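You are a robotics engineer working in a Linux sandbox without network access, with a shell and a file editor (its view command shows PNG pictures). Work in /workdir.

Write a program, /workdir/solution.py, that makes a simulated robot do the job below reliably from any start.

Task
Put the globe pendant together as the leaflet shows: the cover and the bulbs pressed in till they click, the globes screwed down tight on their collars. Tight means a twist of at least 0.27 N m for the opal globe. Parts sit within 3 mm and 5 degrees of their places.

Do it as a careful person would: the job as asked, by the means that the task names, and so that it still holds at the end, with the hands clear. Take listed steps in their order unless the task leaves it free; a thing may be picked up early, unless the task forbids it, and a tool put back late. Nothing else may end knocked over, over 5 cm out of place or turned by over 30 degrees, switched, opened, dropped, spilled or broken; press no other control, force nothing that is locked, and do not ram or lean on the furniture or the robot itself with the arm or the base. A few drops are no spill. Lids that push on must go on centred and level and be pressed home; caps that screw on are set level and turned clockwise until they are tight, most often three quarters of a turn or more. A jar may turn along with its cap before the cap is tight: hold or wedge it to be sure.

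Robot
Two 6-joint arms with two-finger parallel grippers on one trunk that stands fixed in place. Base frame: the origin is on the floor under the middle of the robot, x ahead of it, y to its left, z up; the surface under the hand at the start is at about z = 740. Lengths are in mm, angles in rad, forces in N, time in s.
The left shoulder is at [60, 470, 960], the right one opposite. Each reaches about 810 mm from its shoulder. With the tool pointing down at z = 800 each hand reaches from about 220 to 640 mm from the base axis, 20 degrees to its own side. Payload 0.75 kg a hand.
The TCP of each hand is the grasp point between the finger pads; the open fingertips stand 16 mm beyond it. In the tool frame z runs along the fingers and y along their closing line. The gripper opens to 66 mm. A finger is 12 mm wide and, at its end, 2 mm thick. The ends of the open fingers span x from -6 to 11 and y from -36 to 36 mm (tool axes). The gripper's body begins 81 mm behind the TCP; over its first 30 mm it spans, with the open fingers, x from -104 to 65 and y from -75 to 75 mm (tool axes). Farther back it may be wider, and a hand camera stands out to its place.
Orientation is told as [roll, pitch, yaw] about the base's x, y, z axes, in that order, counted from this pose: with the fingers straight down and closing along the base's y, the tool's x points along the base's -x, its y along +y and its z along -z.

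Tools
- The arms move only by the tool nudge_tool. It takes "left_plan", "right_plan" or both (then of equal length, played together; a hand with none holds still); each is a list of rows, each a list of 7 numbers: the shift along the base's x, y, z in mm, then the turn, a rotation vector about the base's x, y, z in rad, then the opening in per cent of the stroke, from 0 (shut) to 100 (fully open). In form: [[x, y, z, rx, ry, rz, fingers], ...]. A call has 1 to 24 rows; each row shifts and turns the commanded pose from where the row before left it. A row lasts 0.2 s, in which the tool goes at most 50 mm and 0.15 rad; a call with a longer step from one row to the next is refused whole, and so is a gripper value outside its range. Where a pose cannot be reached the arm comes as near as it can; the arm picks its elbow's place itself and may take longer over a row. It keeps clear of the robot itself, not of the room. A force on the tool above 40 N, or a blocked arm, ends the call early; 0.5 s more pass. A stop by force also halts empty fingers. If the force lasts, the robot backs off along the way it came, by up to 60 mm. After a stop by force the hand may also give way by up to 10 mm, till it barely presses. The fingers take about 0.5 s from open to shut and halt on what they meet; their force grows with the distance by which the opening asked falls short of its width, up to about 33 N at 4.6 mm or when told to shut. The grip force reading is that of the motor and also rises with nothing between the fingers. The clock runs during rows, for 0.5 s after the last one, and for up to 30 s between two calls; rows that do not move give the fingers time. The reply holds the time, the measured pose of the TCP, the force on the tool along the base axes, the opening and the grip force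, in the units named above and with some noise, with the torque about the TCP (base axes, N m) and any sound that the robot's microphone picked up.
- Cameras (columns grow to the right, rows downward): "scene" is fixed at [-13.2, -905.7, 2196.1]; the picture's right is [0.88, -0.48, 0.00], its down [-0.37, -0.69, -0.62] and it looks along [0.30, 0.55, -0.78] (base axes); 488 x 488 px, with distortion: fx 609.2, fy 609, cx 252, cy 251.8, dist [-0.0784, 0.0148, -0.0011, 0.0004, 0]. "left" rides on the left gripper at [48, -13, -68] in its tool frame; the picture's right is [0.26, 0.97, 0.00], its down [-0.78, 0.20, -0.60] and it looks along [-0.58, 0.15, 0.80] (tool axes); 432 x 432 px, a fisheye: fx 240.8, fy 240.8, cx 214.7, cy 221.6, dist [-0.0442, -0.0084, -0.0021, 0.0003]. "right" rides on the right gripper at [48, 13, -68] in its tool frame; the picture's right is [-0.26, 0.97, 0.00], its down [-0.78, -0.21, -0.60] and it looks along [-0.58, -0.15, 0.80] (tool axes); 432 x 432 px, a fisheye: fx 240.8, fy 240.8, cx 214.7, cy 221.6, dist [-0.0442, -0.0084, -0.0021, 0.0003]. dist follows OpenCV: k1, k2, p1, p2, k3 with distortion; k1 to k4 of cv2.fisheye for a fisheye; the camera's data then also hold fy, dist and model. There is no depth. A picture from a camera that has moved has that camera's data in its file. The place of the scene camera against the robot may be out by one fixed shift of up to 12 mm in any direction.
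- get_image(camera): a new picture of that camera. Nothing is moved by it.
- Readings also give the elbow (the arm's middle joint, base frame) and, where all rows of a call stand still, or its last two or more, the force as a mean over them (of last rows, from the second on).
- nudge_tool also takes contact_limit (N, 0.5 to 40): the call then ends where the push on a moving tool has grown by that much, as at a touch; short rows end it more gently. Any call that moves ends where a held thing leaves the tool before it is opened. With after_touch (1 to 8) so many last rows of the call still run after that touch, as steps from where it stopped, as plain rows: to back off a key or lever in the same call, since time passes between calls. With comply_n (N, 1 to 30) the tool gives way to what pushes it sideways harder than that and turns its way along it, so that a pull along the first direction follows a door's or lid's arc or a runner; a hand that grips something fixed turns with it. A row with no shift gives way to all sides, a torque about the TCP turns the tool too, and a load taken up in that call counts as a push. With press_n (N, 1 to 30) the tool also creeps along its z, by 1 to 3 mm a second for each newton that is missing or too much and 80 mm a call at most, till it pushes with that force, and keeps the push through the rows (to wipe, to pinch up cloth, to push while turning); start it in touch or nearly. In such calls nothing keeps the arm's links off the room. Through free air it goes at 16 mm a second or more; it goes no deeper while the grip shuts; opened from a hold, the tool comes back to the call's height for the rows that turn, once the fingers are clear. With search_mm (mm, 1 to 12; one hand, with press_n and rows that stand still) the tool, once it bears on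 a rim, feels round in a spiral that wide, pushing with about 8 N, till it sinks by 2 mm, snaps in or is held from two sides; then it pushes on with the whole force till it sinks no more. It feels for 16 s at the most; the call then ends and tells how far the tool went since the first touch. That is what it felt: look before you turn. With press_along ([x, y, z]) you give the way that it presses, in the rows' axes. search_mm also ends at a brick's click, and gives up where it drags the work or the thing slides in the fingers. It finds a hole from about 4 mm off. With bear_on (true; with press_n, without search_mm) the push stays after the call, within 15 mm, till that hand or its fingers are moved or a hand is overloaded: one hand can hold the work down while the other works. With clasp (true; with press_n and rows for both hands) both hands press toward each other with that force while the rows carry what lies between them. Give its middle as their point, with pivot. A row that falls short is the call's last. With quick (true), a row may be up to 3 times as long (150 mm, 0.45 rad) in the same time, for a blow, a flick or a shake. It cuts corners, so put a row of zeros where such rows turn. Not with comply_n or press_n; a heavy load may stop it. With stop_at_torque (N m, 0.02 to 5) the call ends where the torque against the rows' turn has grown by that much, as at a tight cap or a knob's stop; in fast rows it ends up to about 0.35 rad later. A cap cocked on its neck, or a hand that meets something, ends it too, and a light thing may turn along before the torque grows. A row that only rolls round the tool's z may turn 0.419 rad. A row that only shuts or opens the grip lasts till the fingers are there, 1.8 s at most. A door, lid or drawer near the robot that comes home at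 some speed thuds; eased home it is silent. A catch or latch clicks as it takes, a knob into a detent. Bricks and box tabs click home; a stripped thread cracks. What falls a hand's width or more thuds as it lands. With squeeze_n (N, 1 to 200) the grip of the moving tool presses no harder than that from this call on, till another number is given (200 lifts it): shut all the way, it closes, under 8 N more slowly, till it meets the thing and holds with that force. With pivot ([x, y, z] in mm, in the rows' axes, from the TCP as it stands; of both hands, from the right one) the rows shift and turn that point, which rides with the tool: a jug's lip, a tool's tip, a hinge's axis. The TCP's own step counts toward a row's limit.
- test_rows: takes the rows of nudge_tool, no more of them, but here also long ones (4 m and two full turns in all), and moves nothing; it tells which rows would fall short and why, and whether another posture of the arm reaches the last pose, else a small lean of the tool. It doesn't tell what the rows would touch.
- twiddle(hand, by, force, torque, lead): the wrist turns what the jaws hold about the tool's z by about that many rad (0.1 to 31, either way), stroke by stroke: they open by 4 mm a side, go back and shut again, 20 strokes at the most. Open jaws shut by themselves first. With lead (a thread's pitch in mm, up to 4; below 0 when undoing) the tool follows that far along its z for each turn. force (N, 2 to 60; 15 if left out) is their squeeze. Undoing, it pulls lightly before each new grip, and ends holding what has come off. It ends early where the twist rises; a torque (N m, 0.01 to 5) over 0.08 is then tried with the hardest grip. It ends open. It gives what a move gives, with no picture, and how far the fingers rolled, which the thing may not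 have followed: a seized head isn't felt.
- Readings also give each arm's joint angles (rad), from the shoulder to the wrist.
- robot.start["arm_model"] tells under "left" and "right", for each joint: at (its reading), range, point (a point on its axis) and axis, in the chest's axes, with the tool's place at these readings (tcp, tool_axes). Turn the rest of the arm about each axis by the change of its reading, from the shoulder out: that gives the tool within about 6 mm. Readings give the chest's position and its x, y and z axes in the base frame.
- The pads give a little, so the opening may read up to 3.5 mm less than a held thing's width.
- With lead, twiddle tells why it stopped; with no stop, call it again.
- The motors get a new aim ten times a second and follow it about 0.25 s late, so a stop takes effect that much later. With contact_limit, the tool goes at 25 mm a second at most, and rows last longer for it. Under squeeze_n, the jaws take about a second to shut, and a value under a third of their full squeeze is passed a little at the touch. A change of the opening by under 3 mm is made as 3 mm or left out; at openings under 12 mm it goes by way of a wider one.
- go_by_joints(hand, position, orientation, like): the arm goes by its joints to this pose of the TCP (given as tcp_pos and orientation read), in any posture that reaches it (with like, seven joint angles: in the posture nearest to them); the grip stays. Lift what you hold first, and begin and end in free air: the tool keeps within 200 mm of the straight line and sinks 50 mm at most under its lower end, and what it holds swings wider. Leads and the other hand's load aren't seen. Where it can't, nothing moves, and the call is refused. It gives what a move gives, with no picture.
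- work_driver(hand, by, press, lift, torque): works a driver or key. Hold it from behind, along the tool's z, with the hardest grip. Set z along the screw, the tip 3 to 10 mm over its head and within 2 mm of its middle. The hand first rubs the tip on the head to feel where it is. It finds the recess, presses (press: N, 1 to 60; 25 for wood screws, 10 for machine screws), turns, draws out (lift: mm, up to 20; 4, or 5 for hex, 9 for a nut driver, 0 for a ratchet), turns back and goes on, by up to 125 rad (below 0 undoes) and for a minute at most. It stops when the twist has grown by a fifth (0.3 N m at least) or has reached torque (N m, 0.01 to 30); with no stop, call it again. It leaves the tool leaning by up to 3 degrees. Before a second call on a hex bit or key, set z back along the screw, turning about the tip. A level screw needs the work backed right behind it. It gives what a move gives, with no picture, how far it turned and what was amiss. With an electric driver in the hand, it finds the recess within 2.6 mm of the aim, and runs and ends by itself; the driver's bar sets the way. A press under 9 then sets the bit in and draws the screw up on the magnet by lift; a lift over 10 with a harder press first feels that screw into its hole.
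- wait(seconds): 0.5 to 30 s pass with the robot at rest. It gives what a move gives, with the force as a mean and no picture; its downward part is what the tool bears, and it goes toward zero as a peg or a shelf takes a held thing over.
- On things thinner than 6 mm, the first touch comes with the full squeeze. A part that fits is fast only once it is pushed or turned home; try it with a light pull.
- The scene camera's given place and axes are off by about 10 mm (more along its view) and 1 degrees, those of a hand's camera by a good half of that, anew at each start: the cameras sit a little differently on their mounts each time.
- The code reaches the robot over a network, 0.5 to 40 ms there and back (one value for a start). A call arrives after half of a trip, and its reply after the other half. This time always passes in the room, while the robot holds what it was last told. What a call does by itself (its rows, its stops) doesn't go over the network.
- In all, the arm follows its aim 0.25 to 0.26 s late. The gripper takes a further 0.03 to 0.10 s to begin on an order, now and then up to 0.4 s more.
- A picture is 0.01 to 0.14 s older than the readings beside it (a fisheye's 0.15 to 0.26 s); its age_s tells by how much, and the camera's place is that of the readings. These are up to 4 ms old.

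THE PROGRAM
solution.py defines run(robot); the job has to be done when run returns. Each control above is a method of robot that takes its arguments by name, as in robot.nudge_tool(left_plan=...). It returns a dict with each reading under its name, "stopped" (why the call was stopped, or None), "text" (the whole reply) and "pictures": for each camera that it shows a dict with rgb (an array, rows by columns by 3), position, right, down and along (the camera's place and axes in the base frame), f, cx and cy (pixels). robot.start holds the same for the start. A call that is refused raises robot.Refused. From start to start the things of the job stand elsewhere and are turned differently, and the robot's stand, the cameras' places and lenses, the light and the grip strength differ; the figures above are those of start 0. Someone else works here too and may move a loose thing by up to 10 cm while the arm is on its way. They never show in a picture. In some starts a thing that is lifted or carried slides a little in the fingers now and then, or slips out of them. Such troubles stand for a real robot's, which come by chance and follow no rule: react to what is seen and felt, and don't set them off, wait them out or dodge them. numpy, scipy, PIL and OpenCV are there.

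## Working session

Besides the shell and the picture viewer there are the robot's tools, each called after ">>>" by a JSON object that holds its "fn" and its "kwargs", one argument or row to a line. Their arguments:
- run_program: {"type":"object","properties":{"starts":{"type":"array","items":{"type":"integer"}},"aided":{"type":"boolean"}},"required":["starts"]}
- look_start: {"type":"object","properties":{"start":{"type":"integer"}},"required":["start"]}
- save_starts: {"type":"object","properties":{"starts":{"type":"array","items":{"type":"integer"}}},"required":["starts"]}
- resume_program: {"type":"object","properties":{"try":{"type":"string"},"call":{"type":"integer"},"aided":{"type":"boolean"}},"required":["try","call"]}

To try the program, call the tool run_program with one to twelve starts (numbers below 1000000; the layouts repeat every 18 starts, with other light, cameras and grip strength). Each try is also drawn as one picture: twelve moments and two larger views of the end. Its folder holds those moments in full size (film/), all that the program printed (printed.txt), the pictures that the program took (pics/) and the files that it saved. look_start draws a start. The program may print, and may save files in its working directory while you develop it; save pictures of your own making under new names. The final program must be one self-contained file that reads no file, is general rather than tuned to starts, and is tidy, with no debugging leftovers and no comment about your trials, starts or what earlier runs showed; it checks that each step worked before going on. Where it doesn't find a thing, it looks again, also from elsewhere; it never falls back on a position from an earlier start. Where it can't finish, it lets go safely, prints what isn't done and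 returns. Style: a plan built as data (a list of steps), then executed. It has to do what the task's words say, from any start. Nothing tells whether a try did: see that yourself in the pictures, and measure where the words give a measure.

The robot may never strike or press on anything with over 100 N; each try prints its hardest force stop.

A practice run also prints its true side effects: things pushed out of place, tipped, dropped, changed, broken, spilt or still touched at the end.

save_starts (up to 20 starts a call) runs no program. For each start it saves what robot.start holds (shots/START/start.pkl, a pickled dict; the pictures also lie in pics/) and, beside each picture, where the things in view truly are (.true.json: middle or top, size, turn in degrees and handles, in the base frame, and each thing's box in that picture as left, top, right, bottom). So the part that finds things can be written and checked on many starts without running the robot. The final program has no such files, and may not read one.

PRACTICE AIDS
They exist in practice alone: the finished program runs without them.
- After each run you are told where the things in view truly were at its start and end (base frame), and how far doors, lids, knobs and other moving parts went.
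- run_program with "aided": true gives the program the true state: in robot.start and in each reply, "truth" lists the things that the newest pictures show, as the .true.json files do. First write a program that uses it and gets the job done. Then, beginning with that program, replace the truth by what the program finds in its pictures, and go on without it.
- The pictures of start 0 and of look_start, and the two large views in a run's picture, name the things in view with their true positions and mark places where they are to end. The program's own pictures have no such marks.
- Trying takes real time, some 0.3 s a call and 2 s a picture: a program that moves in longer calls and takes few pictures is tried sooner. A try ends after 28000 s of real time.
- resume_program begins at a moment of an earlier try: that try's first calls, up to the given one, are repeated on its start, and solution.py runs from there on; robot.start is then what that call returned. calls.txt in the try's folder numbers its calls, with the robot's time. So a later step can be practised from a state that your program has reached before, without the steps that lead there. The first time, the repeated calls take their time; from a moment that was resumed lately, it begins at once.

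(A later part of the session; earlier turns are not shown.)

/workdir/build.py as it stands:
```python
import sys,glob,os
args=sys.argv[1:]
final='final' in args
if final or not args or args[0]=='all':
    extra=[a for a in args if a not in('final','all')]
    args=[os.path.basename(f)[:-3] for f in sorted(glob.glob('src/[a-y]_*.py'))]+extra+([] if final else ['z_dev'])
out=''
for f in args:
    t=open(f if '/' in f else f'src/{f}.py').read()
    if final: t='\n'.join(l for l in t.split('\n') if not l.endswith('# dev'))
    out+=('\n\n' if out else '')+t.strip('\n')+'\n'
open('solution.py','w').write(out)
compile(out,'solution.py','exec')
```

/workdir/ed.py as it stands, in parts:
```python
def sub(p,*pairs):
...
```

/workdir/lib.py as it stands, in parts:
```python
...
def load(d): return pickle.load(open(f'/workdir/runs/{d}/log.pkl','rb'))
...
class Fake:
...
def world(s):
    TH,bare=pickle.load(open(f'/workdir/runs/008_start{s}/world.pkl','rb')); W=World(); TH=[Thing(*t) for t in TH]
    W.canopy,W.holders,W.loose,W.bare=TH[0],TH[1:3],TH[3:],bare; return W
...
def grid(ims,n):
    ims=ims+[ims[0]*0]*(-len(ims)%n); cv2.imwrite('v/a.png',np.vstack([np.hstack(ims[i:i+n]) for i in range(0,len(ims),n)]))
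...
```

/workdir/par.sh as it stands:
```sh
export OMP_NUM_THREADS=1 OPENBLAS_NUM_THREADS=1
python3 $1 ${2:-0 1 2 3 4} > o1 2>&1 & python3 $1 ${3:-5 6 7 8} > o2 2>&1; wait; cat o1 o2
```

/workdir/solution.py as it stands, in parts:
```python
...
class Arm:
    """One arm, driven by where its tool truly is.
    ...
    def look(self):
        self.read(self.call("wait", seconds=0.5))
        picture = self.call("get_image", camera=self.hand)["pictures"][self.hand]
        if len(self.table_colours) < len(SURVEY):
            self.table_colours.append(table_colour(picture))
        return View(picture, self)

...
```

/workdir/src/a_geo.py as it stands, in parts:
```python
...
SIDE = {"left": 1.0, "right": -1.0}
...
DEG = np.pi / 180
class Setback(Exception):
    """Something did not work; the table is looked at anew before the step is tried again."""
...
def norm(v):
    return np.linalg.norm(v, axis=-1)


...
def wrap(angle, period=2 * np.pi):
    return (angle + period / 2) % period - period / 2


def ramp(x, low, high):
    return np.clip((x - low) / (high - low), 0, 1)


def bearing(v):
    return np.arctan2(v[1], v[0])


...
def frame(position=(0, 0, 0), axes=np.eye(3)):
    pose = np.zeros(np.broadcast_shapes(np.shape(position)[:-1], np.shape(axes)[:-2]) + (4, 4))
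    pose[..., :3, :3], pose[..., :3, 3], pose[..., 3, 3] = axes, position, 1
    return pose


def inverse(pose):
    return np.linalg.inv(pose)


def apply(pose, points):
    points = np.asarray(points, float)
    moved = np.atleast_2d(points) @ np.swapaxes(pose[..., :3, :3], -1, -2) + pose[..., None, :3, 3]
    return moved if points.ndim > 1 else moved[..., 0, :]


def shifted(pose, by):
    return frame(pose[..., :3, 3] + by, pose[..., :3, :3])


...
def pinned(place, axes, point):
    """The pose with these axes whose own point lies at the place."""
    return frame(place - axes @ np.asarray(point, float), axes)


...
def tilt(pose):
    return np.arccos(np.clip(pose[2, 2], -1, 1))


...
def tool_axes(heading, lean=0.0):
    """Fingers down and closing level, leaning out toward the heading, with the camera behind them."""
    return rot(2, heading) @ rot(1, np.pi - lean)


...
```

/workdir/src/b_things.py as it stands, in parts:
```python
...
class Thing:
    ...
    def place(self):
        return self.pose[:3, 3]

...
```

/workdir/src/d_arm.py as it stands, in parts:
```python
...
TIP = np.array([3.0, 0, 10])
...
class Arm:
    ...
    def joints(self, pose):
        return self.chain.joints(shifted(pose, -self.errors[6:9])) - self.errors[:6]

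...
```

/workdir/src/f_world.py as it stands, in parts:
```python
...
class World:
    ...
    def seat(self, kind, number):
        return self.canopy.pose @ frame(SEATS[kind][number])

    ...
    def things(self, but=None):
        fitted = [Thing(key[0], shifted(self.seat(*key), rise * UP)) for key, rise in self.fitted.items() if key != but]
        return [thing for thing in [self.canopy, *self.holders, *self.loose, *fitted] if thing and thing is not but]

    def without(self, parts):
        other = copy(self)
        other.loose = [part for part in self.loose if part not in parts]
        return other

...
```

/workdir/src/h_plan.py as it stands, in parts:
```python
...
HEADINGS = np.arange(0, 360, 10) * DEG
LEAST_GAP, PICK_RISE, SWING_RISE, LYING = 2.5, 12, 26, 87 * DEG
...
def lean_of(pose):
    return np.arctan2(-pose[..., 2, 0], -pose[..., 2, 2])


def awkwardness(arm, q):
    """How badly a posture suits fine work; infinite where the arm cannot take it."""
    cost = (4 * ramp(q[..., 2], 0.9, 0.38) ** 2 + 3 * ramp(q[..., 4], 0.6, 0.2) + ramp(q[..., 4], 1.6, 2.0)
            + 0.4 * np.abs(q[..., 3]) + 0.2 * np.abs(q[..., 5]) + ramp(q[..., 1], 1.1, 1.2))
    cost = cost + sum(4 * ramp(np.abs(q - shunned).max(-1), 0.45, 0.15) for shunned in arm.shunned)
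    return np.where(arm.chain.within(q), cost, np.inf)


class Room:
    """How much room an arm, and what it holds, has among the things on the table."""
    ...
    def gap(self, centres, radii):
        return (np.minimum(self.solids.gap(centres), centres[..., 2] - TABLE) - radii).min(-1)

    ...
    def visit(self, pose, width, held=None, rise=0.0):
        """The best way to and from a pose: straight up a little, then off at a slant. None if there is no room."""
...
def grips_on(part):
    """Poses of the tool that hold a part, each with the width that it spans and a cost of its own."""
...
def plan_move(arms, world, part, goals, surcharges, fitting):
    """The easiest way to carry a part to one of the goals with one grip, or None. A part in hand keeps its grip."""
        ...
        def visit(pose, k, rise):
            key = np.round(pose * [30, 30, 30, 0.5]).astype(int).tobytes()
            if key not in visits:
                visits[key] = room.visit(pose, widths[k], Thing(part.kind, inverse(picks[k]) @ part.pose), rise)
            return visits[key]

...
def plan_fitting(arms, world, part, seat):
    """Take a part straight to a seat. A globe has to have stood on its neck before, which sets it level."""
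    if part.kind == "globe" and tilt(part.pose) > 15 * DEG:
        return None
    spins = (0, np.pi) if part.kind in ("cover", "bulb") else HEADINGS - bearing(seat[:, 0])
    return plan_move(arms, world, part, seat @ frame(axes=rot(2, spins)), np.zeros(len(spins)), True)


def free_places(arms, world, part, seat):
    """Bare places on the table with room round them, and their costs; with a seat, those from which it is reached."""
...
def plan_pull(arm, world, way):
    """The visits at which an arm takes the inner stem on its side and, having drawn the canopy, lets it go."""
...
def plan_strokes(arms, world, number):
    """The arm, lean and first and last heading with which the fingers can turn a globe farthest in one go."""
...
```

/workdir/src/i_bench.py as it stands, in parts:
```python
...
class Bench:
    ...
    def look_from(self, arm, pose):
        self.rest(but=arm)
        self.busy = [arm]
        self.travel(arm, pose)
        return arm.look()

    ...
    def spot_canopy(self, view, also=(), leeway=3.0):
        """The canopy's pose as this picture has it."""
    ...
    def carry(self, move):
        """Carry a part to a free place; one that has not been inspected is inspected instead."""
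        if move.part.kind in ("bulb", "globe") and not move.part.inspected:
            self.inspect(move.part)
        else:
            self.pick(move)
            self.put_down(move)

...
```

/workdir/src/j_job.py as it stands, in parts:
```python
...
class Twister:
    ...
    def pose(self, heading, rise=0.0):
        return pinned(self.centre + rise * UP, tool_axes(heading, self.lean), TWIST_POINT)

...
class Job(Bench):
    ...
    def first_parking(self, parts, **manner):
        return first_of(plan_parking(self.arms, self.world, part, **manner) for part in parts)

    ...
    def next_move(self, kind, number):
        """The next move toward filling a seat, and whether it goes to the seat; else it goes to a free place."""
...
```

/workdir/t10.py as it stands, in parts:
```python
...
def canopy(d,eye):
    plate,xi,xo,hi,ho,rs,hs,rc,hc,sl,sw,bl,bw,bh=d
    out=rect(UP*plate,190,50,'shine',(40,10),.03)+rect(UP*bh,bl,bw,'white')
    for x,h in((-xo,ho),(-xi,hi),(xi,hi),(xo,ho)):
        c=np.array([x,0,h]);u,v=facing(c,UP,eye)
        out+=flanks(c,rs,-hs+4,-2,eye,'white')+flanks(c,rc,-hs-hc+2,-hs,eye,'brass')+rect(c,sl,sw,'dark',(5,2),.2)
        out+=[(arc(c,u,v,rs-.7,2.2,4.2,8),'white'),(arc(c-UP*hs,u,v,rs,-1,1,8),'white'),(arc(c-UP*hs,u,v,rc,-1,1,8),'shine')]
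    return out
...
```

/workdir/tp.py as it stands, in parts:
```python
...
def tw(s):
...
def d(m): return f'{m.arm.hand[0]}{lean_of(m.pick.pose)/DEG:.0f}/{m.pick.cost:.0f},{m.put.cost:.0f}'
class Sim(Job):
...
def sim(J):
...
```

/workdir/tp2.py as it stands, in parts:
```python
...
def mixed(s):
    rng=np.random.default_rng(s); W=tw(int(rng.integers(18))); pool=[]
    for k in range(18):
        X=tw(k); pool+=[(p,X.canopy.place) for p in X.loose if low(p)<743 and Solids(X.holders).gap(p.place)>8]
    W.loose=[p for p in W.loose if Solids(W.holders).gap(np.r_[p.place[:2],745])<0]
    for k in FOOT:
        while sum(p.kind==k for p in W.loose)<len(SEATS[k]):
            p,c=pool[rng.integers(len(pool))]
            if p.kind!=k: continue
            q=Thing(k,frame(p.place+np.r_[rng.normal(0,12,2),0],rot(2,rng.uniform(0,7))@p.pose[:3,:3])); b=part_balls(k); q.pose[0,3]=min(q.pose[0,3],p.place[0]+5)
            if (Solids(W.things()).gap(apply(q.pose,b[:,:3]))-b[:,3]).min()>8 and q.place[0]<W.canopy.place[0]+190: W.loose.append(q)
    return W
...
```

```bash
cd /workdir && cat > /tmp/e5.py <<'EOF'
from ed import sub
sub('h', ('def plan_pull(', 'def plan_strokes('), '''def plan_pull(arms, world, side, way):
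    """An arm and the visits at which it takes the inner stem on one side and, having drawn the canopy, lets it go."""
    stem = max(apply(world.canopy.pose, [[-60, 0, 45], [60, 0, 45]]), key=lambda place: side * place[1])
    poses = pinned(stem, tool_axes(*np.reshape(np.meshgrid(HEADINGS, np.arange(40, 71, 5) * DEG), (2, -1))), TIP)
    canopies = [Thing("canopy", shifted(world.canopy.pose, by)) for by in (0, way)]
    for arm in sorted(arms, key=lambda arm: arm.side != side):
        cost = awkwardness(arm, arm.joints(poses))
        rooms = [Room(arm, [*world.things(world.canopy), canopy]) for canopy in canopies]
        for k in np.argsort(cost)[:np.isfinite(cost).sum()]:
            visits = [room.visit(shifted(poses[k], by), 26) for room, by in zip(rooms, (0, way))]
            if all(visits) and max(visit.cost for visit in visits) < cost[k] + 3:
                return arm, visits
    return None


''')
sub('j', "        self.to_pull = 2 * self.arms\n", "        self.to_pull = 2 * list(SIDE.values())\n",
('        arm = self.to_pull[0] if', '        self.spot_canopy(self.look_from(arm, visits[0]'),
'''        side = self.to_pull[0] if self.to_pull and not in_way else None
        if not side or not (plan := plan_pull(self.arms, world, side, way)):
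            if side and (move := self.first_parking(part for part in world.loose if swept.gap(part.place) < 70)):
                return self.carry(move)
            raise Setback("a part is out of reach")
        self.to_pull.remove(side)
        arm, visits = plan
''')
EOF
cat ed.py; PYTHONPATH=. python3 /tmp/e5.py && grep -n -A18 "^def plan_pull" src/h_plan.py | tail -6 && grep -n -A16 "def draw_canopy" src/j_job.py && python3 build.py final && python3 tu.py; sed -i 's/ and q.place\[0\]<W.canopy.place\[0\]+190: / and q.place[0]<W.canopy.place[0]+190 and (s<150 or np.hypot(q.place[0]-60,abs(q.place[1])-470)<(750 if k=="globe" else 720)): /' tp2.py; A=1 python3 tp2.py 132 133; timeout 500 sh par.sh tp2.py "150 180" "180 210"
```

```text
def sub(p,*pairs):
    p=p if '/' in p else [f for f in __import__('glob').glob(f'/workdir/src/{p}_*.py')][0]
    t=open(p).read()
    for a,b in zip(pairs[::2],pairs[1::2]):
        if isinstance(a,tuple):
            i=t.index(a[0]); j=t.index(a[1],i) if a[1] else len(t); t=t[:i]+b+t[j:]
        else:
            assert a in t,(p,a); t=t.replace(a,b)
    open(p,'w').write(t)
285-
286-
287-def plan_strokes(arms, world, number):
288-    """The arm, lean and first and last heading with which the fingers can turn a globe farthest in one go."""
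289-    centre, best = world.seat("globe", number)[:3, 3] + 2 * UP, (0, None)
290-    for (stretch, worth), arm, lean in product(((0, 1), (1, 0.45)), arms, np.arange(0, 66, 5) * DEG):
83:    def draw_canopy(self):
84-        """Draw one side of the canopy a little toward the robot, or first clear a part out of its way."""
85-        world, way = self.world, np.array([-28.0, 0, 0])
86-        swept = Solids([Thing("canopy", shifted(world.canopy.pose, 0.9 * (2 - len(self.to_pull) % 2) * way))])
87-        in_way = [part for part in world.loose if swept.gap(part.place) < max(WIDTHS[part.kind]) / 2 + 12]
88-        if move := self.first_parking(in_way):
89-            return self.carry(move)
90-        side = self.to_pull[0] if self.to_pull and not in_way else None
91-        if not side or not (plan := plan_pull(self.arms, world, side, way)):
92-            if side and (move := self.first_parking(part for part in world.loose if swept.gap(part.place) < 70)):
93-                return self.carry(move)
94-            raise Setback("a part is out of reach")
95-        self.to_pull.remove(side)
96-        arm, visits = plan
97-        self.spot_canopy(self.look_from(arm, visits[0].way_out[1]))
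98-        arm.grip(visits[0].opening)
99-        arm.way_out = visits[0].way_out
undefined set()
2123 lines
132: | [col r15/0,0] PULL PULL [col r-0/0,0] PULL PULL FAIL a part is out of reach (array([ 527.5, -111. ,  740. ]), [('cover', [712.0, -182.0, 750.0], 0), ('collar', [357.0, 108.0, 744.0], 0), ('collar', [340.0, -97.0, 744.0], 0), ('bulb', [466.0, -493.0, 761.0], 0), ('bulb', [546.0, -409.0, 761.0], 0), ('bulb', [414.0, -395.0, 761.0], 0), ('bulb', [380.0, -224.0, 761.0], 0), ('globe', [366.0, 393.0, 774.0], 0), ('globe', [487.0, 493.0, 774.0], 0), ('globe', [341.0, 240.0, 774.0], 0), ('globe', [546.0, 368.0, 774.0], 0), ('collar', [310.0, 10.0, 744.0], 0), ('collar', [240.0, -50.0, 744.0], 0)]) t8
150: ok p3 P2  t10 | 151: ok p4 P0  t11 | 152: ok p3 P0  t9 | 153: ok p3 P0  t10 | 154: ok p3 P0  t12 | 155: ok p3 P0  t8 | 156: ok p0 P0  t5 | 157: ok p4 P2  t10 | 158: ok p2 P0  t7 | 159: ok p4 P0  t17 | 160: ok p12 P2  t16 | 161: | [cov l-0/0,0] [cov l5/0,0] [cov l5/0,0] [cov l5/0,0] [col l20/0,1] [col l15/0,0] [col l15/0,0] [col l15/0,0] PULL PULL [col l15/0,0] [col l15/0,0] [col l15/0,0] [col l15/0,0] [col l15/0,0] [col l15/0,0] FAIL no cover could be brought to its place (array([473.7, -53.6, 740. ]), [('globe', [432.0, 270.0, 788.0], 0), ('collar', [289.0, -301.0, 744.0], 0), ('collar', [304.0, -165.0, 744.0], 0), ('bulb', [408.0, -290.0, 761.0], 0), ('bulb', [395.0, -395.0, 761.0], 0), ('bulb', [445.0, -287.0, 747.0], 91), ('bulb', [354.0, -206.0, 761.0], 0), ('globe', [461.0, 423.0, 774.0], 0), ('globe', [501.0, 497.0, 774.0], 0), ('globe', [633.0, 262.0, 774.0], 0), ('cover', [270.0, -30.0, 750.0], 0), ('collar', [320.0, 140.0, 744.0], 0), ('collar', [350.0, 0.0, 744.0], 0)]) t27
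162: ok p4 P2  t12 | 163: ok p4 P2  t12 | 164: ok p1 P0  t13 | 165: ok p3 P2  t9 | 166: ok p3 P0  t10 | 167: ok p5 P2  t29 | 168: ok p4 P0  t11 | 169: ok p3 P0  t12 | 170: ok p3 P0  t15 | 171: ok p2 P0  t10 | 172: ok p2 P2  t5 | 173: ok p3 P0  t14 | 174: ok p1 P0  t4 | 175: ok p4 P0  t8 | 176: ok p4 P0  t15 | 177: ok p3 P0  t7 | 178: ok p1 P2  t6 | 179: ok p3 P0  t15 | 180: ok p3 P2  t11 | 181: ok p1 P0  t4 | 182: ok p3 P0  t14 | 183: ok p3 P0  t10 | 184: ok p6 P0  t29 | 185: ok p2 P0  t10 | 186: ok p5 P0  t23 | 187: ok p4 P2  t20 | 188: ok p1 P0  t9 | 189: ok p2 P0  t11 | 190: ok p3 P2  t12 | 191: ok p3 P2  t8 | 192: ok p4 P0  t19 | 193: ok p5 P0  t27 | 194: ok p0 P0  t7 | 195: ok p2 P2  t11 | 196: ok p5 P2  t28 | 197: ok p6 P0  t16 | 198: ok p1 P0  t10 | 199: ok p2 P0  t11 | 200: ok p3 P0  t6 | 201: ok p3 P0  t9 | 202: ok p3 P0  t8 | 203: ok p1 P0  t5 | 204: ok p1 P0  t7 | 205: ok p5 P0  t11 | 206: ok p3 P0  t10 | 207: ok p6 P2  t9 | 208: ok p3 P0  t12 | 209: ok p2 P0  t11 | 
```

```bash
cd /workdir && cat > u6.py <<'EOF'
from tp2 import *
J=Sim(Fake(st)); W=J.world=mixed(161)
print([(t.kind,t.place.round().tolist(),round(bearing(t.pose[:,0])/DEG)) for t in W.things()])
c=[p for p in W.loose if p.kind=='cover'][0]; seat=W.seat('cover',0)
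m=plan_fitting(J.arms,W.without(W.loose),c,seat); print(m and (d(m),m.put.pose))
for p in W.loose:
    if p is not c and (m:=plan_fitting(J.arms,W.without([p]),c,seat)): print('without',p.kind,p.place,d(m))
for _ in range(3):
    m,_=J.next_move('cover',0); J.carry(m); c=W.loose[-1]; print(c.kind,c.place,bearing(c.pose[:,0])/DEG)
    m=plan_fitting(J.arms,W.without(W.loose),c,seat); print(m and (d(m),m.put.pose))
EOF
python3 u6.py
```

```text
[('canopy', [514.0, -51.0, 740.0], 90), ('bulb holder', [545.0, -357.0, 740.0], -105), ('globe holder', [472.0, 260.0, 740.0], -87), ('globe', [432.0, 270.0, 788.0], 0), ('cover', [333.0, 49.0, 750.0], 77), ('collar', [289.0, -301.0, 744.0], -130), ('collar', [304.0, -165.0, 744.0], 20), ('collar', [343.0, -112.0, 744.0], -110), ('collar', [402.0, -38.0, 744.0], 20), ('bulb', [408.0, -290.0, 761.0], 15), ('bulb', [395.0, -395.0, 761.0], 151), ('bulb', [445.0, -287.0, 747.0], -53), ('bulb', [354.0, -206.0, 761.0], 169), ('globe', [461.0, 423.0, 774.0], 26), ('globe', [501.0, 497.0, 774.0], -155), ('globe', [633.0, 262.0, 774.0], -35)]
None
cover [270. -30. 750.] 97.09414654006031
None
cover [270. -30. 750.] 97.09414654006031
None
cover [270. -30. 750.] 97.09414654006031
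None
```

```bash
cd /workdir && V=1 python3 tp.py 17 | cut -c1-200; cat > u6.py <<'EOF'
from tp2 import *
J=Sim(Fake(st))
for s in range(18):
  W=J.world=tw(s); seat=W.seat('cover',0); c=Thing('cover',seat); o=f'{s} {W.canopy.place[:2]} {bearing(W.canopy.pose[:,0])/DEG:.0f}'
  for arm in J.arms:
    room=Room(arm,W.without(W.loose).things()); R={}
    for pose,w,_ in grips_on(c):
        v=room.visit(pose,w,Thing('cover',inverse(pose)@seat),14)
        if v: R.setdefault((w,round(bearing(pose[:,1])/DEG-90)),[]).append(f'{lean_of(pose)/DEG:.0f}:{v.cost:.0f}')
    o+=f' {arm.hand} '+' '.join(f'{k}{",".join(v)}' for k,v in R.items())
  print(o)
EOF
python3 u6.py
```

```text
17: | r50/1,3 | r15/1,0 l10/0,0 r15/0,0 l25/1,0 | r25/1,0 r45/1,1 r30/1,0 r30/1,0 | [glo l15/0,0][330.   0.] r20/0,0(280) l25/1,0(160) l50/1,1(160) l40/1,0(112) t9
0 [545.   8.] 87 left (46, -3)60:4,55:3,50:3 (46, -183)-45:3,-50:3 right 
1 [570.   0.] 90 left  right 
2 [562.  60.] 77 left (46, -13)60:4,55:4,50:4 (46, -193)-45:4,-50:4 right 
3 [549. 115.] -92 left (46, -182)-45:4,-50:4 (46, -2)60:4,55:4,50:4 right 
4 [577. -59.] 100 left  right (46, 10)60:4,55:4,50:4 (46, -170)-45:4,-50:4
5 [520. -50.] 90 left  right (46, 0)60:4,55:3,50:3 (46, -180)-45:3,-50:3
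6 [600. -45.] 86 left  right (46, -4)60:4,55:4,50:4 (46, -184)-45:5,-50:4
7 [514. -39.] 91 left  right (46, 1)60:4,55:3,50:3 (46, -179)-45:3,-50:3
8 [523.  46.] 87 left (46, -3)60:4,55:4,50:3 (46, -183)-45:3,-50:3 right 
9 [522. 113.] 92 left (46, 2)60:4,55:4,50:4 (46, -178)-45:3,-50:3 right 
10 [520. -50.] 90 left  right (46, 0)60:4,55:3,50:3 (46, -180)-45:3,-50:3
11 [562. 103.] 98 left (46, 8)60:4,55:3,50:3 (46, -172)-45:3,-50:3 right 
12 [572.  -7.] 77 left (46, -13)60:4,55:4,50:4 (46, -193)-45:4,-50:4 right 
13 [528.  39.] 90 left (46, 0)60:4,55:3,50:3 (46, -180)-45:3,-50:3 right 
14 [ 610. -114.] 94 left  right (46, 4)60:4,55:4,50:4 (46, -176)-45:4,-50:4
15 [ 608. -117.] 95 left  right (46, 5)60:4,55:4,50:4 (46, -175)-45:4,-50:4
16 [501.  12.] 87 left (46, -3)60:4,55:3,50:3 (46, -183)-45:3,-50:3 right (46, -3)60:4,55:4,50:4 (46, -183)-45:3,-50:3
17 [514. -51.] 90 left  right (46, 0)60:4,55:4,50:3 (46, -180)-45:3,-50:3
```

```bash
cd /workdir && cat > /tmp/e6.py <<'EOF'
from ed import sub
sub('h', '''    for _ in range(16):
        place, surcharge = grid[cost.argmin()], cost.min()
        if np.isinf(surcharge) or len(places) == (6 if seat is None else 4):
''','''    for tried in range(60):
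        place, surcharge = grid[cost.argmin()], cost.min()
        if np.isinf(surcharge) or len(places) >= (6 if seat is None else 4 if tried < 16 else 2):
''')
EOF
PYTHONPATH=. python3 /tmp/e6.py; V=1 A=1 python3 tp2.py 161 162 | cut -c1-600; timeout 540 sh par.sh tp2.py "210 240" "240 270"
```

```text
161: | [cov l-0/0,0][270. -30.] [cov l5/0,0][270. -30.] [cov l5/0,0][270. -30.] [cov l5/0,0][270. -30.] [col l20/0,1][320. 140.] [col l15/0,0][350.   0.] [col l15/0,0][400.  70.] [col l15/0,0][370.   0.] PULL PULL [col l15/0,0][350.   0.] [col l15/0,0][350.   0.] [col l15/0,0][350.   0.] [col l15/0,0][350.   0.] [col l15/0,0][350.   0.] [col l15/0,0][350.   0.] FAIL no cover could be brought to its place (array([473.7, -53.6, 740. ]), [('globe', [432.0, 270.0, 788.0], 0), ('collar', [289.0, -301.0, 744.0], 0), ('collar', [304.0, -165.0, 744.0], 0), ('bulb', [408.0, -290.0, 761.0], 0), ('bulb',
210: ok p3 P0  t15 | 211: ok p3 P2  t10 | 212: ok p2 P0  t8 | 213: ok p3 P0  t8 | 214: ok p3 P0  t11 | 215: ok p4 P0  t17 | 216: ok p2 P0  t7 | 217: ok p6 P2  t15 | 218: ok p3 P0  t13 | 219: ok p2 P0  t5 | 220: ok p4 P2  t13 | 221: ok p2 P0  t7 | 222: ok p2 P0  t9 | 223: ok p2 P2  t5 | 224: ok p4 P2  t16 | 225: ok p2 P0  t8 | 226: ok p8 P2  t26 | 227: | [glo l55/4,1] [col l20/0,0] [bul r-0/0,0]w69 [glo l5/0,0] [glo l15/0,0] PULL [col r30/1,1] PULL [bul r-0/0,0]w78 [glo l15/0,0] FAIL no cover could be brought to its place (array([473.7, -42.3, 740. ]), [('cover', [609.0, -8.0, 750.0], 0), ('collar', [602.0, -275.0, 744.0], 0), ('collar', [366.0, 271.0, 744.0], 0), ('bulb', [687.0, -132.0, 761.0], 0), ('bulb', [388.0, -412.0, 761.0], 0), ('globe', [498.0, 520.0, 774.0], 0), ('globe', [260.0, 20.0, 774.0], 0), ('collar', [330.0, -60.0, 744.0], 0), ('bulb', [240.0, -80.0, 761.0], 0),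 ('globe', [290.0, 120.0, 774.0], 0), ('collar', [290.0, -150.0, 744.0], 0), ('bulb', [370.0, -130.0, 761.0], 0), ('globe', [350.0, 20.0, 774.0], 0)]) t40
228: ok p3 P0  t10 | 229: ok p4 P0  t10 | 230: ok p3 P2  t11 | 231: ok p3 P0  t11 | 232: ok p3 P0  t13 | 233: ok p8 P2  t12 | 234: ok p9 P2  t30 | 235: ok p3 P0  t12 | 236: ok p3 P0  t9 | 237: ok p3 P0  t18 | 238: ok p2 P0  t9 | 239: ok p3 P0  t17 | 240: ok p1 P0  t6 | 241: ok p5 P0  t27 | 242: ok p3 P2  t20 | 243: ok p3 P0  t11 | 244: ok p2 P0  t12 | 245: ok p3 P2  t19 | 246: ok p4 P0  t12 | 247: ok p2 P0  t9 | 248: ok p4 P0  t8 | 249: | [bul r15/0,0]w74 [bul r-0/0,0]w70 PULL PULL [col l10/0,0] PULL PULL [col l10/0,0] [col l15/0,0] FAIL a part is out of reach (array([492.2,   6. , 740. ]), [('globe', [572.0, 378.0, 788.0], 0), ('cover', [712.0, -175.0, 750.0], 0), ('collar', [347.0, 214.0, 744.0], 0), ('collar', [249.0, 88.0, 744.0], 0), ('bulb', [457.0, -498.0, 761.0], 0), ('bulb', [563.0, -271.0, 748.0], 91), ('globe', [670.0, 363.0, 774.0], 0), ('globe', [341.0, 349.0, 774.0], 0), ('globe', [487.0, 476.0, 774.0], 0), ('bulb', [300.0, -10.0, 761.0], 0), ('bulb', [240.0, -60.0, 761.0], 0), ('collar', [340.0, 60.0, 744.0], 0), ('collar', [330.0, -90.0, 744.0], 0)]) t11
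250: ok p2 P0  t11 | 251: ok p7 P2  t12 | 252: ok p1 P0  t6 | 253: | [cov l-0/0,0] [cov l10/0,0] [cov l10/0,0] [cov l10/0,0] [glo r20/0,0] [glo l-0/0,0] [col l15/0,0] [col l15/0,0] [col l10/0,1] [col l10/1,0] [col r10/0,1] [col l15/1,0] [col l10/0,1] [col l20/0,0] FAIL no cover could be brought to its place (array([520., -50., 740.]), [('collar', [371.0, 119.0, 744.0], 0), ('bulb', [473.0, -338.0, 761.0], 0), ('bulb', [382.0, -416.0, 761.0], 0), ('bulb', [427.0, -425.0, 761.0], 0), ('bulb', [399.0, -235.0, 761.0], 0), ('globe', [332.0, 348.0, 774.0], 0), ('globe', [334.0, 239.0, 774.0], 0), ('globe', [416.0, 391.0, 774.0], 0), ('cover', [260.0, -30.0, 750.0], 0), ('globe', [270.0, 150.0, 774.0], 0), ('collar', [340.0, 0.0, 744.0], 0), ('collar', [240.0, 60.0, 744.0], 0), ('collar', [340.0, -100.0, 744.0], 0)]) t19
254: ok p3 P2  t11 | 255: ok p2 P0  t8 | 256: ok p3 P0  t27 | 257: ok p2 P0  t9 | 258: ok p6 P2  t43 | 259: ok p4 P0  t15 | 260: ok p7 P2  t40 | 261: ok p3 P0  t12 | 262: ok p2 P0  t8 | 263: ok p2 P0  t11 | 264: ok p3 P0  t9 | 265: ok p3 P0  t13 | 266: ok p3 P2  t15 | 267: | [col l15/0,0] [col l10/0,1] [bul r5/0,0]w78 FAIL a part is out of reach (array([520., -50., 740.]), [('cover', [621.0, 57.0, 750.0], 0), ('collar', [231.0, -181.0, 744.0], 0), ('collar', [599.0, -179.0, 744.0], 0), ('bulb', [396.0, -270.0, 761.0], 0), ('bulb', [667.0, -161.0, 761.0], 0), ('bulb', [665.0, -435.0, 761.0], 0), ('globe', [527.0, 398.0, 774.0], 0), ('globe', [408.0, 109.0, 769.0], 98), ('globe', [565.0, 466.0, 769.0], 63), ('globe', [276.0, 392.0, 769.0], 61), ('collar', [310.0, 0.0, 744.0], 0), ('collar', [240.0, -60.0, 744.0], 0), ('bulb', [240.0, 60.0, 761.0], 0)]) t11
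268: ok p2 P0  t6 | 269: ok p2 P0  t11 | 
```

```bash
cd /workdir && cat > /tmp/e7.py <<'EOF'
from ed import sub
sub('h', ('''    if slant:
        off = ''','''    return plan_move(arms, world, part,
                     [frame(place + height'''), '''    spins = HEADINGS + bearing(world.canopy.pose[:, 0]) - bearing(axes[:, 0])
    if slant:
        off = np.abs(wrap(spins + bearing(axes[:, 2]))) / 3
    else:
        off = np.abs(wrap(HEADINGS, np.pi)) * {"cover": 2, "bulb": 1}.get(part.kind, 0)
    pairs = list(product(free_places(arms, world, part, seat), zip(spins, 3 * ramp(off, 0.15, 0.8))))
''', '''    cost[gap < 38], places = np.inf, []
''', '''    same = (norm((grid - part.place)[:, :2]) < 40) & (part.parkings > 1)
    cost[(gap < 38) | same], places = np.inf, []
''')
sub('j', '''    def draw_canopy(self):
''', '''    def setting_aside(self, parts):
        """A move that takes one of the parts out of the way, upright if it can."""
        lying = [part for part in parts if tilt(part.pose) > 0.5]
        return self.first_parking(parts) or self.first_parking(lying, slant=LYING)

    def draw_canopy(self):
''', "self.first_parking(in_way)", "self.setting_aside(in_way)", "self.first_parking(on_seat)", "self.setting_aside(on_seat)",
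"self.first_parking(part for part in world.loose if swept.gap(part.place) < 70)", "self.setting_aside([part for part in world.loose if swept.gap(part.place) < 70])")
EOF
PYTHONPATH=. python3 /tmp/e7.py; python3 build.py final && python3 tu.py; cat > tp3.py <<'EOF'
from tp2 import *
for s in map(int,sys.argv[1:]):
    J=Sim(Fake(st)); W=J.world=mixed(s) if s>=100 else tw(s); t0=time.time(); J.o=f'{s}:'; sim(J)
    if 'could be brought' in J.o: sim(J)
    print(J.o[:420],'t%.0f'%(time.time()-t0),flush=True)
EOF
timeout 560 sh par.sh tp3.py "161 253 0 1 2 3 4 5 6 7 8" "267 227 9 10 11 12 13 14 15 16 17"
```

```text
undefined set()
2128 lines
161: | [cov l-0/0,0]. |.... |... [bul r-35/3,1]w83. | [glo l15/0,0].(280).(160).(160).(112) t14
253: | [cov l-0/0,0] [glo l10/0,0]. |.... |.... |.(280).(152).(160).(104) t8
0: | [cov r45/4,1] l50/4,3 PULL PULL |.... |. [bul l45/1,1]w72... |.(280).(280) [glo l-10/2,1].(136) [glo l-35/0,1].(144) t18
1: | [cov l10/0,0] [bul l25/0,0]w83 [glo l-10/1,1] [bul l15/0,0]w70 PULL [cov l10/0,0]. PULL [glo l55/6,1] |.... |.... |.(280).(280).(128).(128) t12
2: | [cov r-0/0,0]. |.... |... [bul r-0/0,0]w77. |.(144).(144).(88).(128) t7
3: | [cov r-0/0,0]. |.... |.. [bul r30/0,1]w25.. |.(280).(112).(168).(88) t7
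4: | [cov r-0/0,0]. |... [glo l15/0,0]. |.... |.(136).(128) [glo l15/0,0].(120).(64) t16
5: |. [col l-0/0,0] [bul l10/0,0]w74 PULL PULL |... [glo l10/0,0]. |.... |.(280).(280).(280) [glo r-25/1,1].(128) t22
6: | [cov r-0/0,0]. |.... |.... |.(144).(96) [glo l20/0,0].(104) [glo l-25/0,1] [glo l-35/0,1].(56) t22
7: | [cov r30/0,1] [bul r-0/0,0]w75. [col l40/3,1] |.... |.... |.(280).(168).(152).(112) t7
8: |. |.. [bul r15/0,0]w77. [bul r-0/0,0]w85. |... [bul r-0/0,0]w36. |.(160).(280).(104).(152) t34
267: | [col l15/0,0] [col l5/0,1] [bul r5/0,0]w78 [glo l-0/0,0] [glo l20/0,0] [glo l10/0,0] PULL [cov l40/1,1]. PULL |.... |.... | [glo l40/1,1].(280).(280) [glo l-45/0,0].(280) [glo l-20/0,1].(128) t52
227: | [glo l55/4,1] [col r10/0,0] [bul r-0/0,0]w69 [glo l5/0,0] [glo l15/0,0] PULL [col r30/1,1] PULL [bul r-0/0,0]w78 [glo l15/0,0] FAIL no cover could be brought to its place | [bul l30/0,0]w71 [glo l15/0,0] [bul r5/0,0]w69 [glo l15/0,0] [glo l15/0,0] [glo l15/0,0] [glo l15/0,0] [glo l15/0,0] FAIL no cover could be brought to its place t78
9: | [glo l10/0,0] PULL [col l10/0,0] PULL [cov l35/1,1]. |.... |. [bul r5/0,0]w73... |.(144).(280).(144).(280) t18
10: | [cov r-10/1,0]. [col r5/0,0] [glo r-35/2,1] [glo l10/0,0] PULL PULL |.... |.... |.(280).(280).(280).(128) t10
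11: | [cov l-5/0,0]. |.... |... [bul r-0/0,0]w80. |.(88).(280).(96).(160) t7
12: | [cov r-5/0,0]. |... [glo l5/0,0]. |.... |.(192).(104).(112).(88) t11
13: | [cov r5/0,0]. [col r15/0,0] PULL PULL |... [glo l-0/0,0]. |. [bul r30/0,1]w87.. FAIL no bulb was found t8
14: | [cov r15/0,1]. |.... |.... |.(144).(72) [glo l15/0,0].(120).(64) t9
15: | [cov r-0/0,0]. |.... |.... |.(144).(72) [glo l40/1,1].(128) [glo l15/0,1].(68) t11
16: | [glo l35/0,1] [col l15/0,0] PULL PULL [cov r45/2,1]. |.... |.... |.(280).(280).(160).(176) t15
17: |. |.... |.... | [glo l15/0,0].(280).(160).(160).(112) t9
```

```bash
cd /workdir && python3 build.py final && python3 tu.py && cp solution.py final_v2.py && cp -r src src_v2 && cat > u7.py <<'EOF'
import pickle,json,glob,os,cv2,numpy as np,importlib.util
import solution as S
st=pickle.load(open('shots/1016/start.pkl','rb'))
class R:
    class Refused(Exception): pass
    start=st
    def wait(s,**k): return st
    def get_image(s,camera): return st
a=S.Arm(R(),'left'); v=a.look(); v=a.look(); print(a.table_colours,{k:m.dtype for k,m in v.maps.items()},v.colour.dtype)
EOF
python3 u7.py
```

```text
undefined set()
2128 lines
[array([105.39618, 127.08152, 156.07434], dtype=float32), array([105.39618, 127.08152, 156.07434], dtype=float32)] {'table': dtype('float32'), 'thing': dtype('float32'), 'white': dtype('float32'), 'brass': dtype('float32'), 'pale': dtype('float32'), 'dark': dtype('float32'), 'shine': dtype('float32'), 'warm': dtype('float32'), 'plain': dtype('float32'), 'sooty': dtype('float32')} float32
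```

```bash
cd /workdir && cmp solution.py final_v2.py && echo same
```

```text
same
```

>>> {"fn": "run_program", "kwargs": {
  "starts": [1019,1020,1021,1022,1023]
}}

```text
start 1019: the program ran to its end; ended at 1938 s after 1571 calls; force stops 0; side effects: none; picture: runs/029_start1019/film.png
truly, at the start (base frame, mm): pendant canopy middle [562.0, 103.0, 803.0], turned -82.0 degrees; brass collar middle [443.0, 249.0, 744.0], turned -36.0 degrees; brass collar middle [431.0, -39.0, 744.0], turned 68.0 degrees; brass collar middle [318.0, 370.0, 744.0], turned -134.0 degrees; brass collar middle [615.0, -188.0, 744.0], turned -117.0 degrees; terminal cover middle [308.0, 117.0, 750.0], turned -98.0 degrees; capsule bulb middle [387.0, -192.0, 761.0], turned 110.0 degrees; opal globe middle [498.0, 457.0, 786.0], turned -66.0 degrees; capsule bulb middle [336.0, -60.0, 761.0], turned -15.0 degrees; opal globe middle [378.0, 151.0, 772.0], turned 0.0 degrees; capsule bulb middle [404.0, -284.0, 761.0], turned -40.0 degrees; opal globe middle [329.0, 247.0, 772.0], turned 94.0 degrees; capsule bulb middle [494.0, -329.0, 761.0], turned -90.0 degrees; opal globe middle [633.0, 468.0, 772.0], turned 9.0 degrees; bulb holder middle [490.0, -220.0, 750.0], turned -90.0 degrees; globe holder middle [495.0, 417.0, 752.0], turned -90.0 degrees
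truly, at the end (base frame, mm): pendant canopy middle [555.0, 106.0, 803.0], turned -83.0 degrees; brass collar middle [562.0, 47.0, 854.0], turned -177.0 degrees; brass collar middle [547.0, 166.0, 854.0], turned 87.0 degrees; brass collar middle [534.0, 254.0, 819.0], turned 16.0 degrees; brass collar middle [574.0, -43.0, 819.0], turned -127.0 degrees; terminal cover middle [555.0, 106.0, 766.0], turned -82.0 degrees; opal globe middle [562.0, 46.0, 891.0], turned 12.0 degrees; opal globe middle [574.0, -43.0, 856.0], turned -36.0 degrees; opal globe middle [547.0, 165.0, 891.0], turned -119.0 degrees; opal globe middle [535.0, 254.0, 856.0], turned -22.0 degrees; globe holder middle [495.0, 417.0, 752.0], turned -90.0 degrees; model tv unit middle [345.0, -850.0, 761.0], turned -90.0 degrees; bulb holder middle [490.0, -220.0, 750.0], turned -90.0 degrees
Globe 1 is tight, at a twist of 0.76 N m.
Globe 2 is tight, at a twist of 0.58 N m.
Globe 3 is tight, at a twist of 0.67 N m.
Globe 4 is tight, at a twist of 0.62 N m.
The pendant is put together.

start 1020: the program ran to its end; ended at 2131 s after 1674 calls; force stops 0; side effects: none; picture: runs/029_start1020/film.png
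truly, at the start (base frame, mm): pendant canopy middle [572.0, -7.0, 803.0], turned -103.0 degrees; brass collar middle [321.0, 85.0, 744.0], turned -114.0 degrees; brass collar middle [308.0, 305.0, 744.0], turned 53.0 degrees; brass collar middle [423.0, 142.0, 744.0], turned 175.0 degrees; brass collar middle [383.0, -158.0, 744.0], turned 75.0 degrees; terminal cover middle [297.0, -275.0, 750.0], turned 175.0 degrees; capsule bulb middle [411.0, -152.0, 761.0], turned 25.0 degrees; opal globe middle [480.0, 451.0, 772.0], turned -174.0 degrees; capsule bulb middle [394.0, -251.0, 761.0], turned -4.0 degrees; opal globe middle [572.0, 378.0, 786.0], turned -114.0 degrees; capsule bulb middle [564.0, -398.0, 761.0], turned -39.0 degrees; opal globe middle [322.0, 98.0, 781.0], turned -80.0 degrees; capsule bulb middle [522.0, -444.0, 761.0], turned -60.0 degrees; opal globe middle [425.0, -5.0, 772.0], turned -178.0 degrees; bulb holder middle [490.0, -320.0, 750.0], turned -90.0 degrees; globe holder middle [495.0, 310.0, 752.0], turned -90.0 degrees
truly, at the end (base frame, mm): pendant canopy middle [560.0, -4.0, 803.0], turned -102.0 degrees; brass collar middle [572.0, 54.0, 854.0], turned 35.0 degrees; brass collar middle [592.0, 142.0, 819.0], turned -163.0 degrees; brass collar middle [547.0, -62.0, 854.0], turned -95.0 degrees; brass collar middle [528.0, -151.0, 819.0], turned 94.0 degrees; terminal cover middle [560.0, -4.0, 766.0], turned -101.0 degrees; opal globe middle [591.0, 142.0, 856.0], turned -64.0 degrees; opal globe middle [572.0, 54.0, 891.0], turned -49.0 degrees; opal globe middle [547.0, -63.0, 891.0], turned 144.0 degrees; opal globe middle [528.0, -151.0, 856.0], turned 132.0 degrees; bulb holder middle [490.0, -320.0, 750.0], turned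 -90.0 degrees; globe holder middle [495.0, 310.0, 752.0], turned -90.0 degrees
While trying to set collar 4 on: no collar was found.
Globe 1 is tight, at a twist of 0.57 N m.
Globe 2 is tight, at a twist of 0.52 N m.
Globe 3 is tight, at a twist of 0.62 N m.
Globe 4 is tight, at a twist of 0.70 N m.
The pendant is put together.

start 1021: the program ran to its end; ended at 2291 s after 1710 calls; force stops 0; side effects: none; picture: runs/029_start1021/film.png
truly, at the start (base frame, mm): pendant canopy middle [528.0, 39.0, 803.0], turned -90.0 degrees; brass collar middle [400.0, -66.0, 744.0], turned -157.0 degrees; brass collar middle [628.0, 57.0, 744.0], turned 13.0 degrees; brass collar middle [343.0, 280.0, 744.0], turned 170.0 degrees; brass collar middle [299.0, -179.0, 744.0], turned -54.0 degrees; terminal cover middle [254.0, -85.0, 750.0], turned -134.0 degrees; capsule bulb middle [620.0, -131.0, 761.0], turned -117.0 degrees; opal globe middle [620.0, 452.0, 772.0], turned -43.0 degrees; capsule bulb middle [544.0, -276.0, 761.0], turned 15.0 degrees; opal globe middle [365.0, 430.0, 772.0], turned 156.0 degrees; capsule bulb middle [380.0, -332.0, 761.0], turned -27.0 degrees; opal globe middle [354.0, 282.0, 781.0], turned -166.0 degrees; capsule bulb middle [480.0, -398.0, 761.0], turned 113.0 degrees; opal globe middle [618.0, 326.0, 772.0], turned -175.0 degrees; globe holder middle [495.0, 360.0, 752.0], turned -90.0 degrees; bulb holder middle [490.0, -270.0, 750.0], turned -90.0 degrees
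truly, at the end (base frame, mm): pendant canopy middle [483.0, 39.0, 803.0], turned -89.0 degrees; brass collar middle [485.0, -112.0, 819.0], turned -168.0 degrees; brass collar middle [480.0, 189.0, 819.0], turned -87.0 degrees; brass collar middle [482.0, 98.0, 854.0], turned -111.0 degrees; brass collar middle [484.0, -21.0, 854.0], turned -125.0 degrees; terminal cover middle [483.0, 39.0, 766.0], turned 91.0 degrees; opal globe middle [480.0, 189.0, 856.0], turned -74.0 degrees; opal globe middle [482.0, 99.0, 891.0], turned -149.0 degrees; opal globe middle [485.0, -111.0, 856.0], turned 132.0 degrees; opal globe middle [484.0, -21.0, 891.0], turned 170.0 degrees; globe holder middle [495.0, 360.0, 752.0], turned -90.0 degrees; bulb holder middle [490.0, -270.0, 750.0], turned -90.0 degrees
While trying to press the cover on: things round a cover have moved.
While trying to set collar 4 on: no collar was found.
Globe 1 is tight, at a twist of 0.64 N m.
Globe 2 is tight, at a twist of 0.50 N m.
Globe 3 is tight, at a twist of 0.51 N m.
Globe 4 is tight, at a twist of 0.53 N m.
The pendant is put together.

start 1022: the program ran to its end; ended at 2038 s after 1714 calls; force stops 0; side effects: none; picture: runs/029_start1022/film.png
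truly, at the start (base frame, mm): pendant canopy middle [610.0, -114.0, 803.0], turned -86.0 degrees; brass collar middle [388.0, -54.0, 744.0], turned 123.0 degrees; brass collar middle [319.0, 198.0, 744.0], turned 113.0 degrees; brass collar middle [507.0, -105.0, 744.0], turned -89.0 degrees; brass collar middle [463.0, -21.0, 744.0], turned 79.0 degrees; terminal cover middle [591.0, -389.0, 750.0], turned -59.0 degrees; capsule bulb middle [532.0, -421.0, 761.0], turned -162.0 degrees; opal globe middle [638.0, 320.0, 772.0], turned -79.0 degrees; capsule bulb middle [359.0, -111.0, 761.0], turned -105.0 degrees; opal globe middle [413.0, 290.0, 786.0], turned -66.0 degrees; capsule bulb middle [474.0, -518.0, 761.0], turned 118.0 degrees; opal globe middle [530.0, 227.0, 786.0], turned -42.0 degrees; capsule bulb middle [469.0, -349.0, 761.0], turned -127.0 degrees; opal globe middle [353.0, 35.0, 772.0], turned 63.0 degrees; bulb holder middle [423.0, -259.0, 750.0], turned -71.0 degrees; globe holder middle [457.0, 273.0, 752.0], turned -89.0 degrees
truly, at the end (base frame, mm): pendant canopy middle [589.0, -118.0, 803.0], turned -88.0 degrees; brass collar middle [591.0, -178.0, 854.0], turned 132.0 degrees; brass collar middle [582.0, 32.0, 819.0], turned -29.0 degrees; brass collar middle [596.0, -268.0, 819.0], turned -110.0 degrees; brass collar middle [586.0, -58.0, 854.0], turned 28.0 degrees; terminal cover middle [589.0, -118.0, 766.0], turned -88.0 degrees; opal globe middle [583.0, 32.0, 856.0], turned 176.0 degrees; opal globe middle [586.0, -58.0, 891.0], turned 21.0 degrees; opal globe middle [591.0, -178.0, 891.0], turned 150.0 degrees; opal globe middle [595.0, -268.0, 856.0], turned 12.0 degrees; bulb holder middle [423.0, -259.0, 750.0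], turned -71.0 degrees; globe holder middle [457.0, 273.0, 752.0], turned -89.0 degrees; key case middle [390.0, 850.0, 749.0], turned -85.0 degrees
Globe 1 is tight, at a twist of 0.64 N m.
Globe 2 is tight, at a twist of 0.56 N m.
Globe 3 is tight, at a twist of 0.49 N m.
Globe 4 is tight, at a twist of 0.71 N m.
The pendant is put together.

start 1023: the program ran to its end; ended at 2184 s after 1835 calls; force stops 0; side effects: none; picture: runs/029_start1023/film.png
truly, at the start (base frame, mm): pendant canopy middle [608.0, -116.0, 803.0], turned -85.0 degrees; brass collar middle [398.0, 228.0, 744.0], turned -67.0 degrees; brass collar middle [484.0, -131.0, 744.0], turned 121.0 degrees; brass collar middle [370.0, -170.0, 744.0], turned 104.0 degrees; brass collar middle [690.0, -466.0, 744.0], turned -40.0 degrees; terminal cover middle [347.0, -297.0, 750.0], turned -91.0 degrees; capsule bulb middle [462.0, -434.0, 761.0], turned -63.0 degrees; opal globe middle [562.0, 463.0, 768.0], turned 169.0 degrees; capsule bulb middle [369.0, -208.0, 761.0], turned 65.0 degrees; opal globe middle [670.0, 352.0, 772.0], turned 173.0 degrees; capsule bulb middle [673.0, -430.0, 761.0], turned 91.0 degrees; opal globe middle [725.0, 221.0, 772.0], turned -169.0 degrees; capsule bulb middle [433.0, -185.0, 761.0], turned -124.0 degrees; opal globe middle [420.0, 133.0, 772.0], turned 108.0 degrees; globe holder middle [595.0, 210.0, 752.0], turned -90.0 degrees
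truly, at the end (base frame, mm): pendant canopy middle [597.0, -117.0, 803.0], turned -86.0 degrees; brass collar middle [586.0, 33.0, 819.0], turned 69.0 degrees; brass collar middle [592.0, -56.0, 854.0], turned -140.0 degrees; brass collar middle [601.0, -176.0, 854.0], turned 173.0 degrees; brass collar middle [608.0, -266.0, 819.0], turned 29.0 degrees; terminal cover middle [597.0, -117.0, 766.0], turned -85.0 degrees; opal globe middle [601.0, -177.0, 891.0], turned 116.0 degrees; opal globe middle [586.0, 33.0, 856.0], turned 78.0 degrees; opal globe middle [592.0, -57.0, 891.0], turned 139.0 degrees; opal globe middle [607.0, -267.0, 856.0], turned 35.0 degrees; bulb holder middle [590.0, -420.0, 750.0], turned -90.0 degrees; key case middle [490.0, 800.0, 749.0], turned -85.0 degrees
Globe 1 is tight, at a twist of 0.59 N m.
Globe 2 is tight, at a twist of 0.62 N m.
While trying to set globe 3 on: things round a globe have moved.
Globe 3 is tight, at a twist of 0.52 N m.
Globe 4 is tight, at a twist of 0.50 N m.
The pendant is put together.
```

```bash
cd /workdir && ls -d runs/02[5-9]* && cmp solution.py final_v2.py && echo same
```

```text
runs/025_start36
runs/025_start37
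runs/025_start38
runs/025_start41
runs/025_start52
runs/026_start1014
runs/026_start1015
runs/026_start1016
runs/026_start1017
runs/026_start1018
runs/029_start1019
runs/029_start1020
runs/029_start1021
runs/029_start1022
runs/029_start1023
same
```

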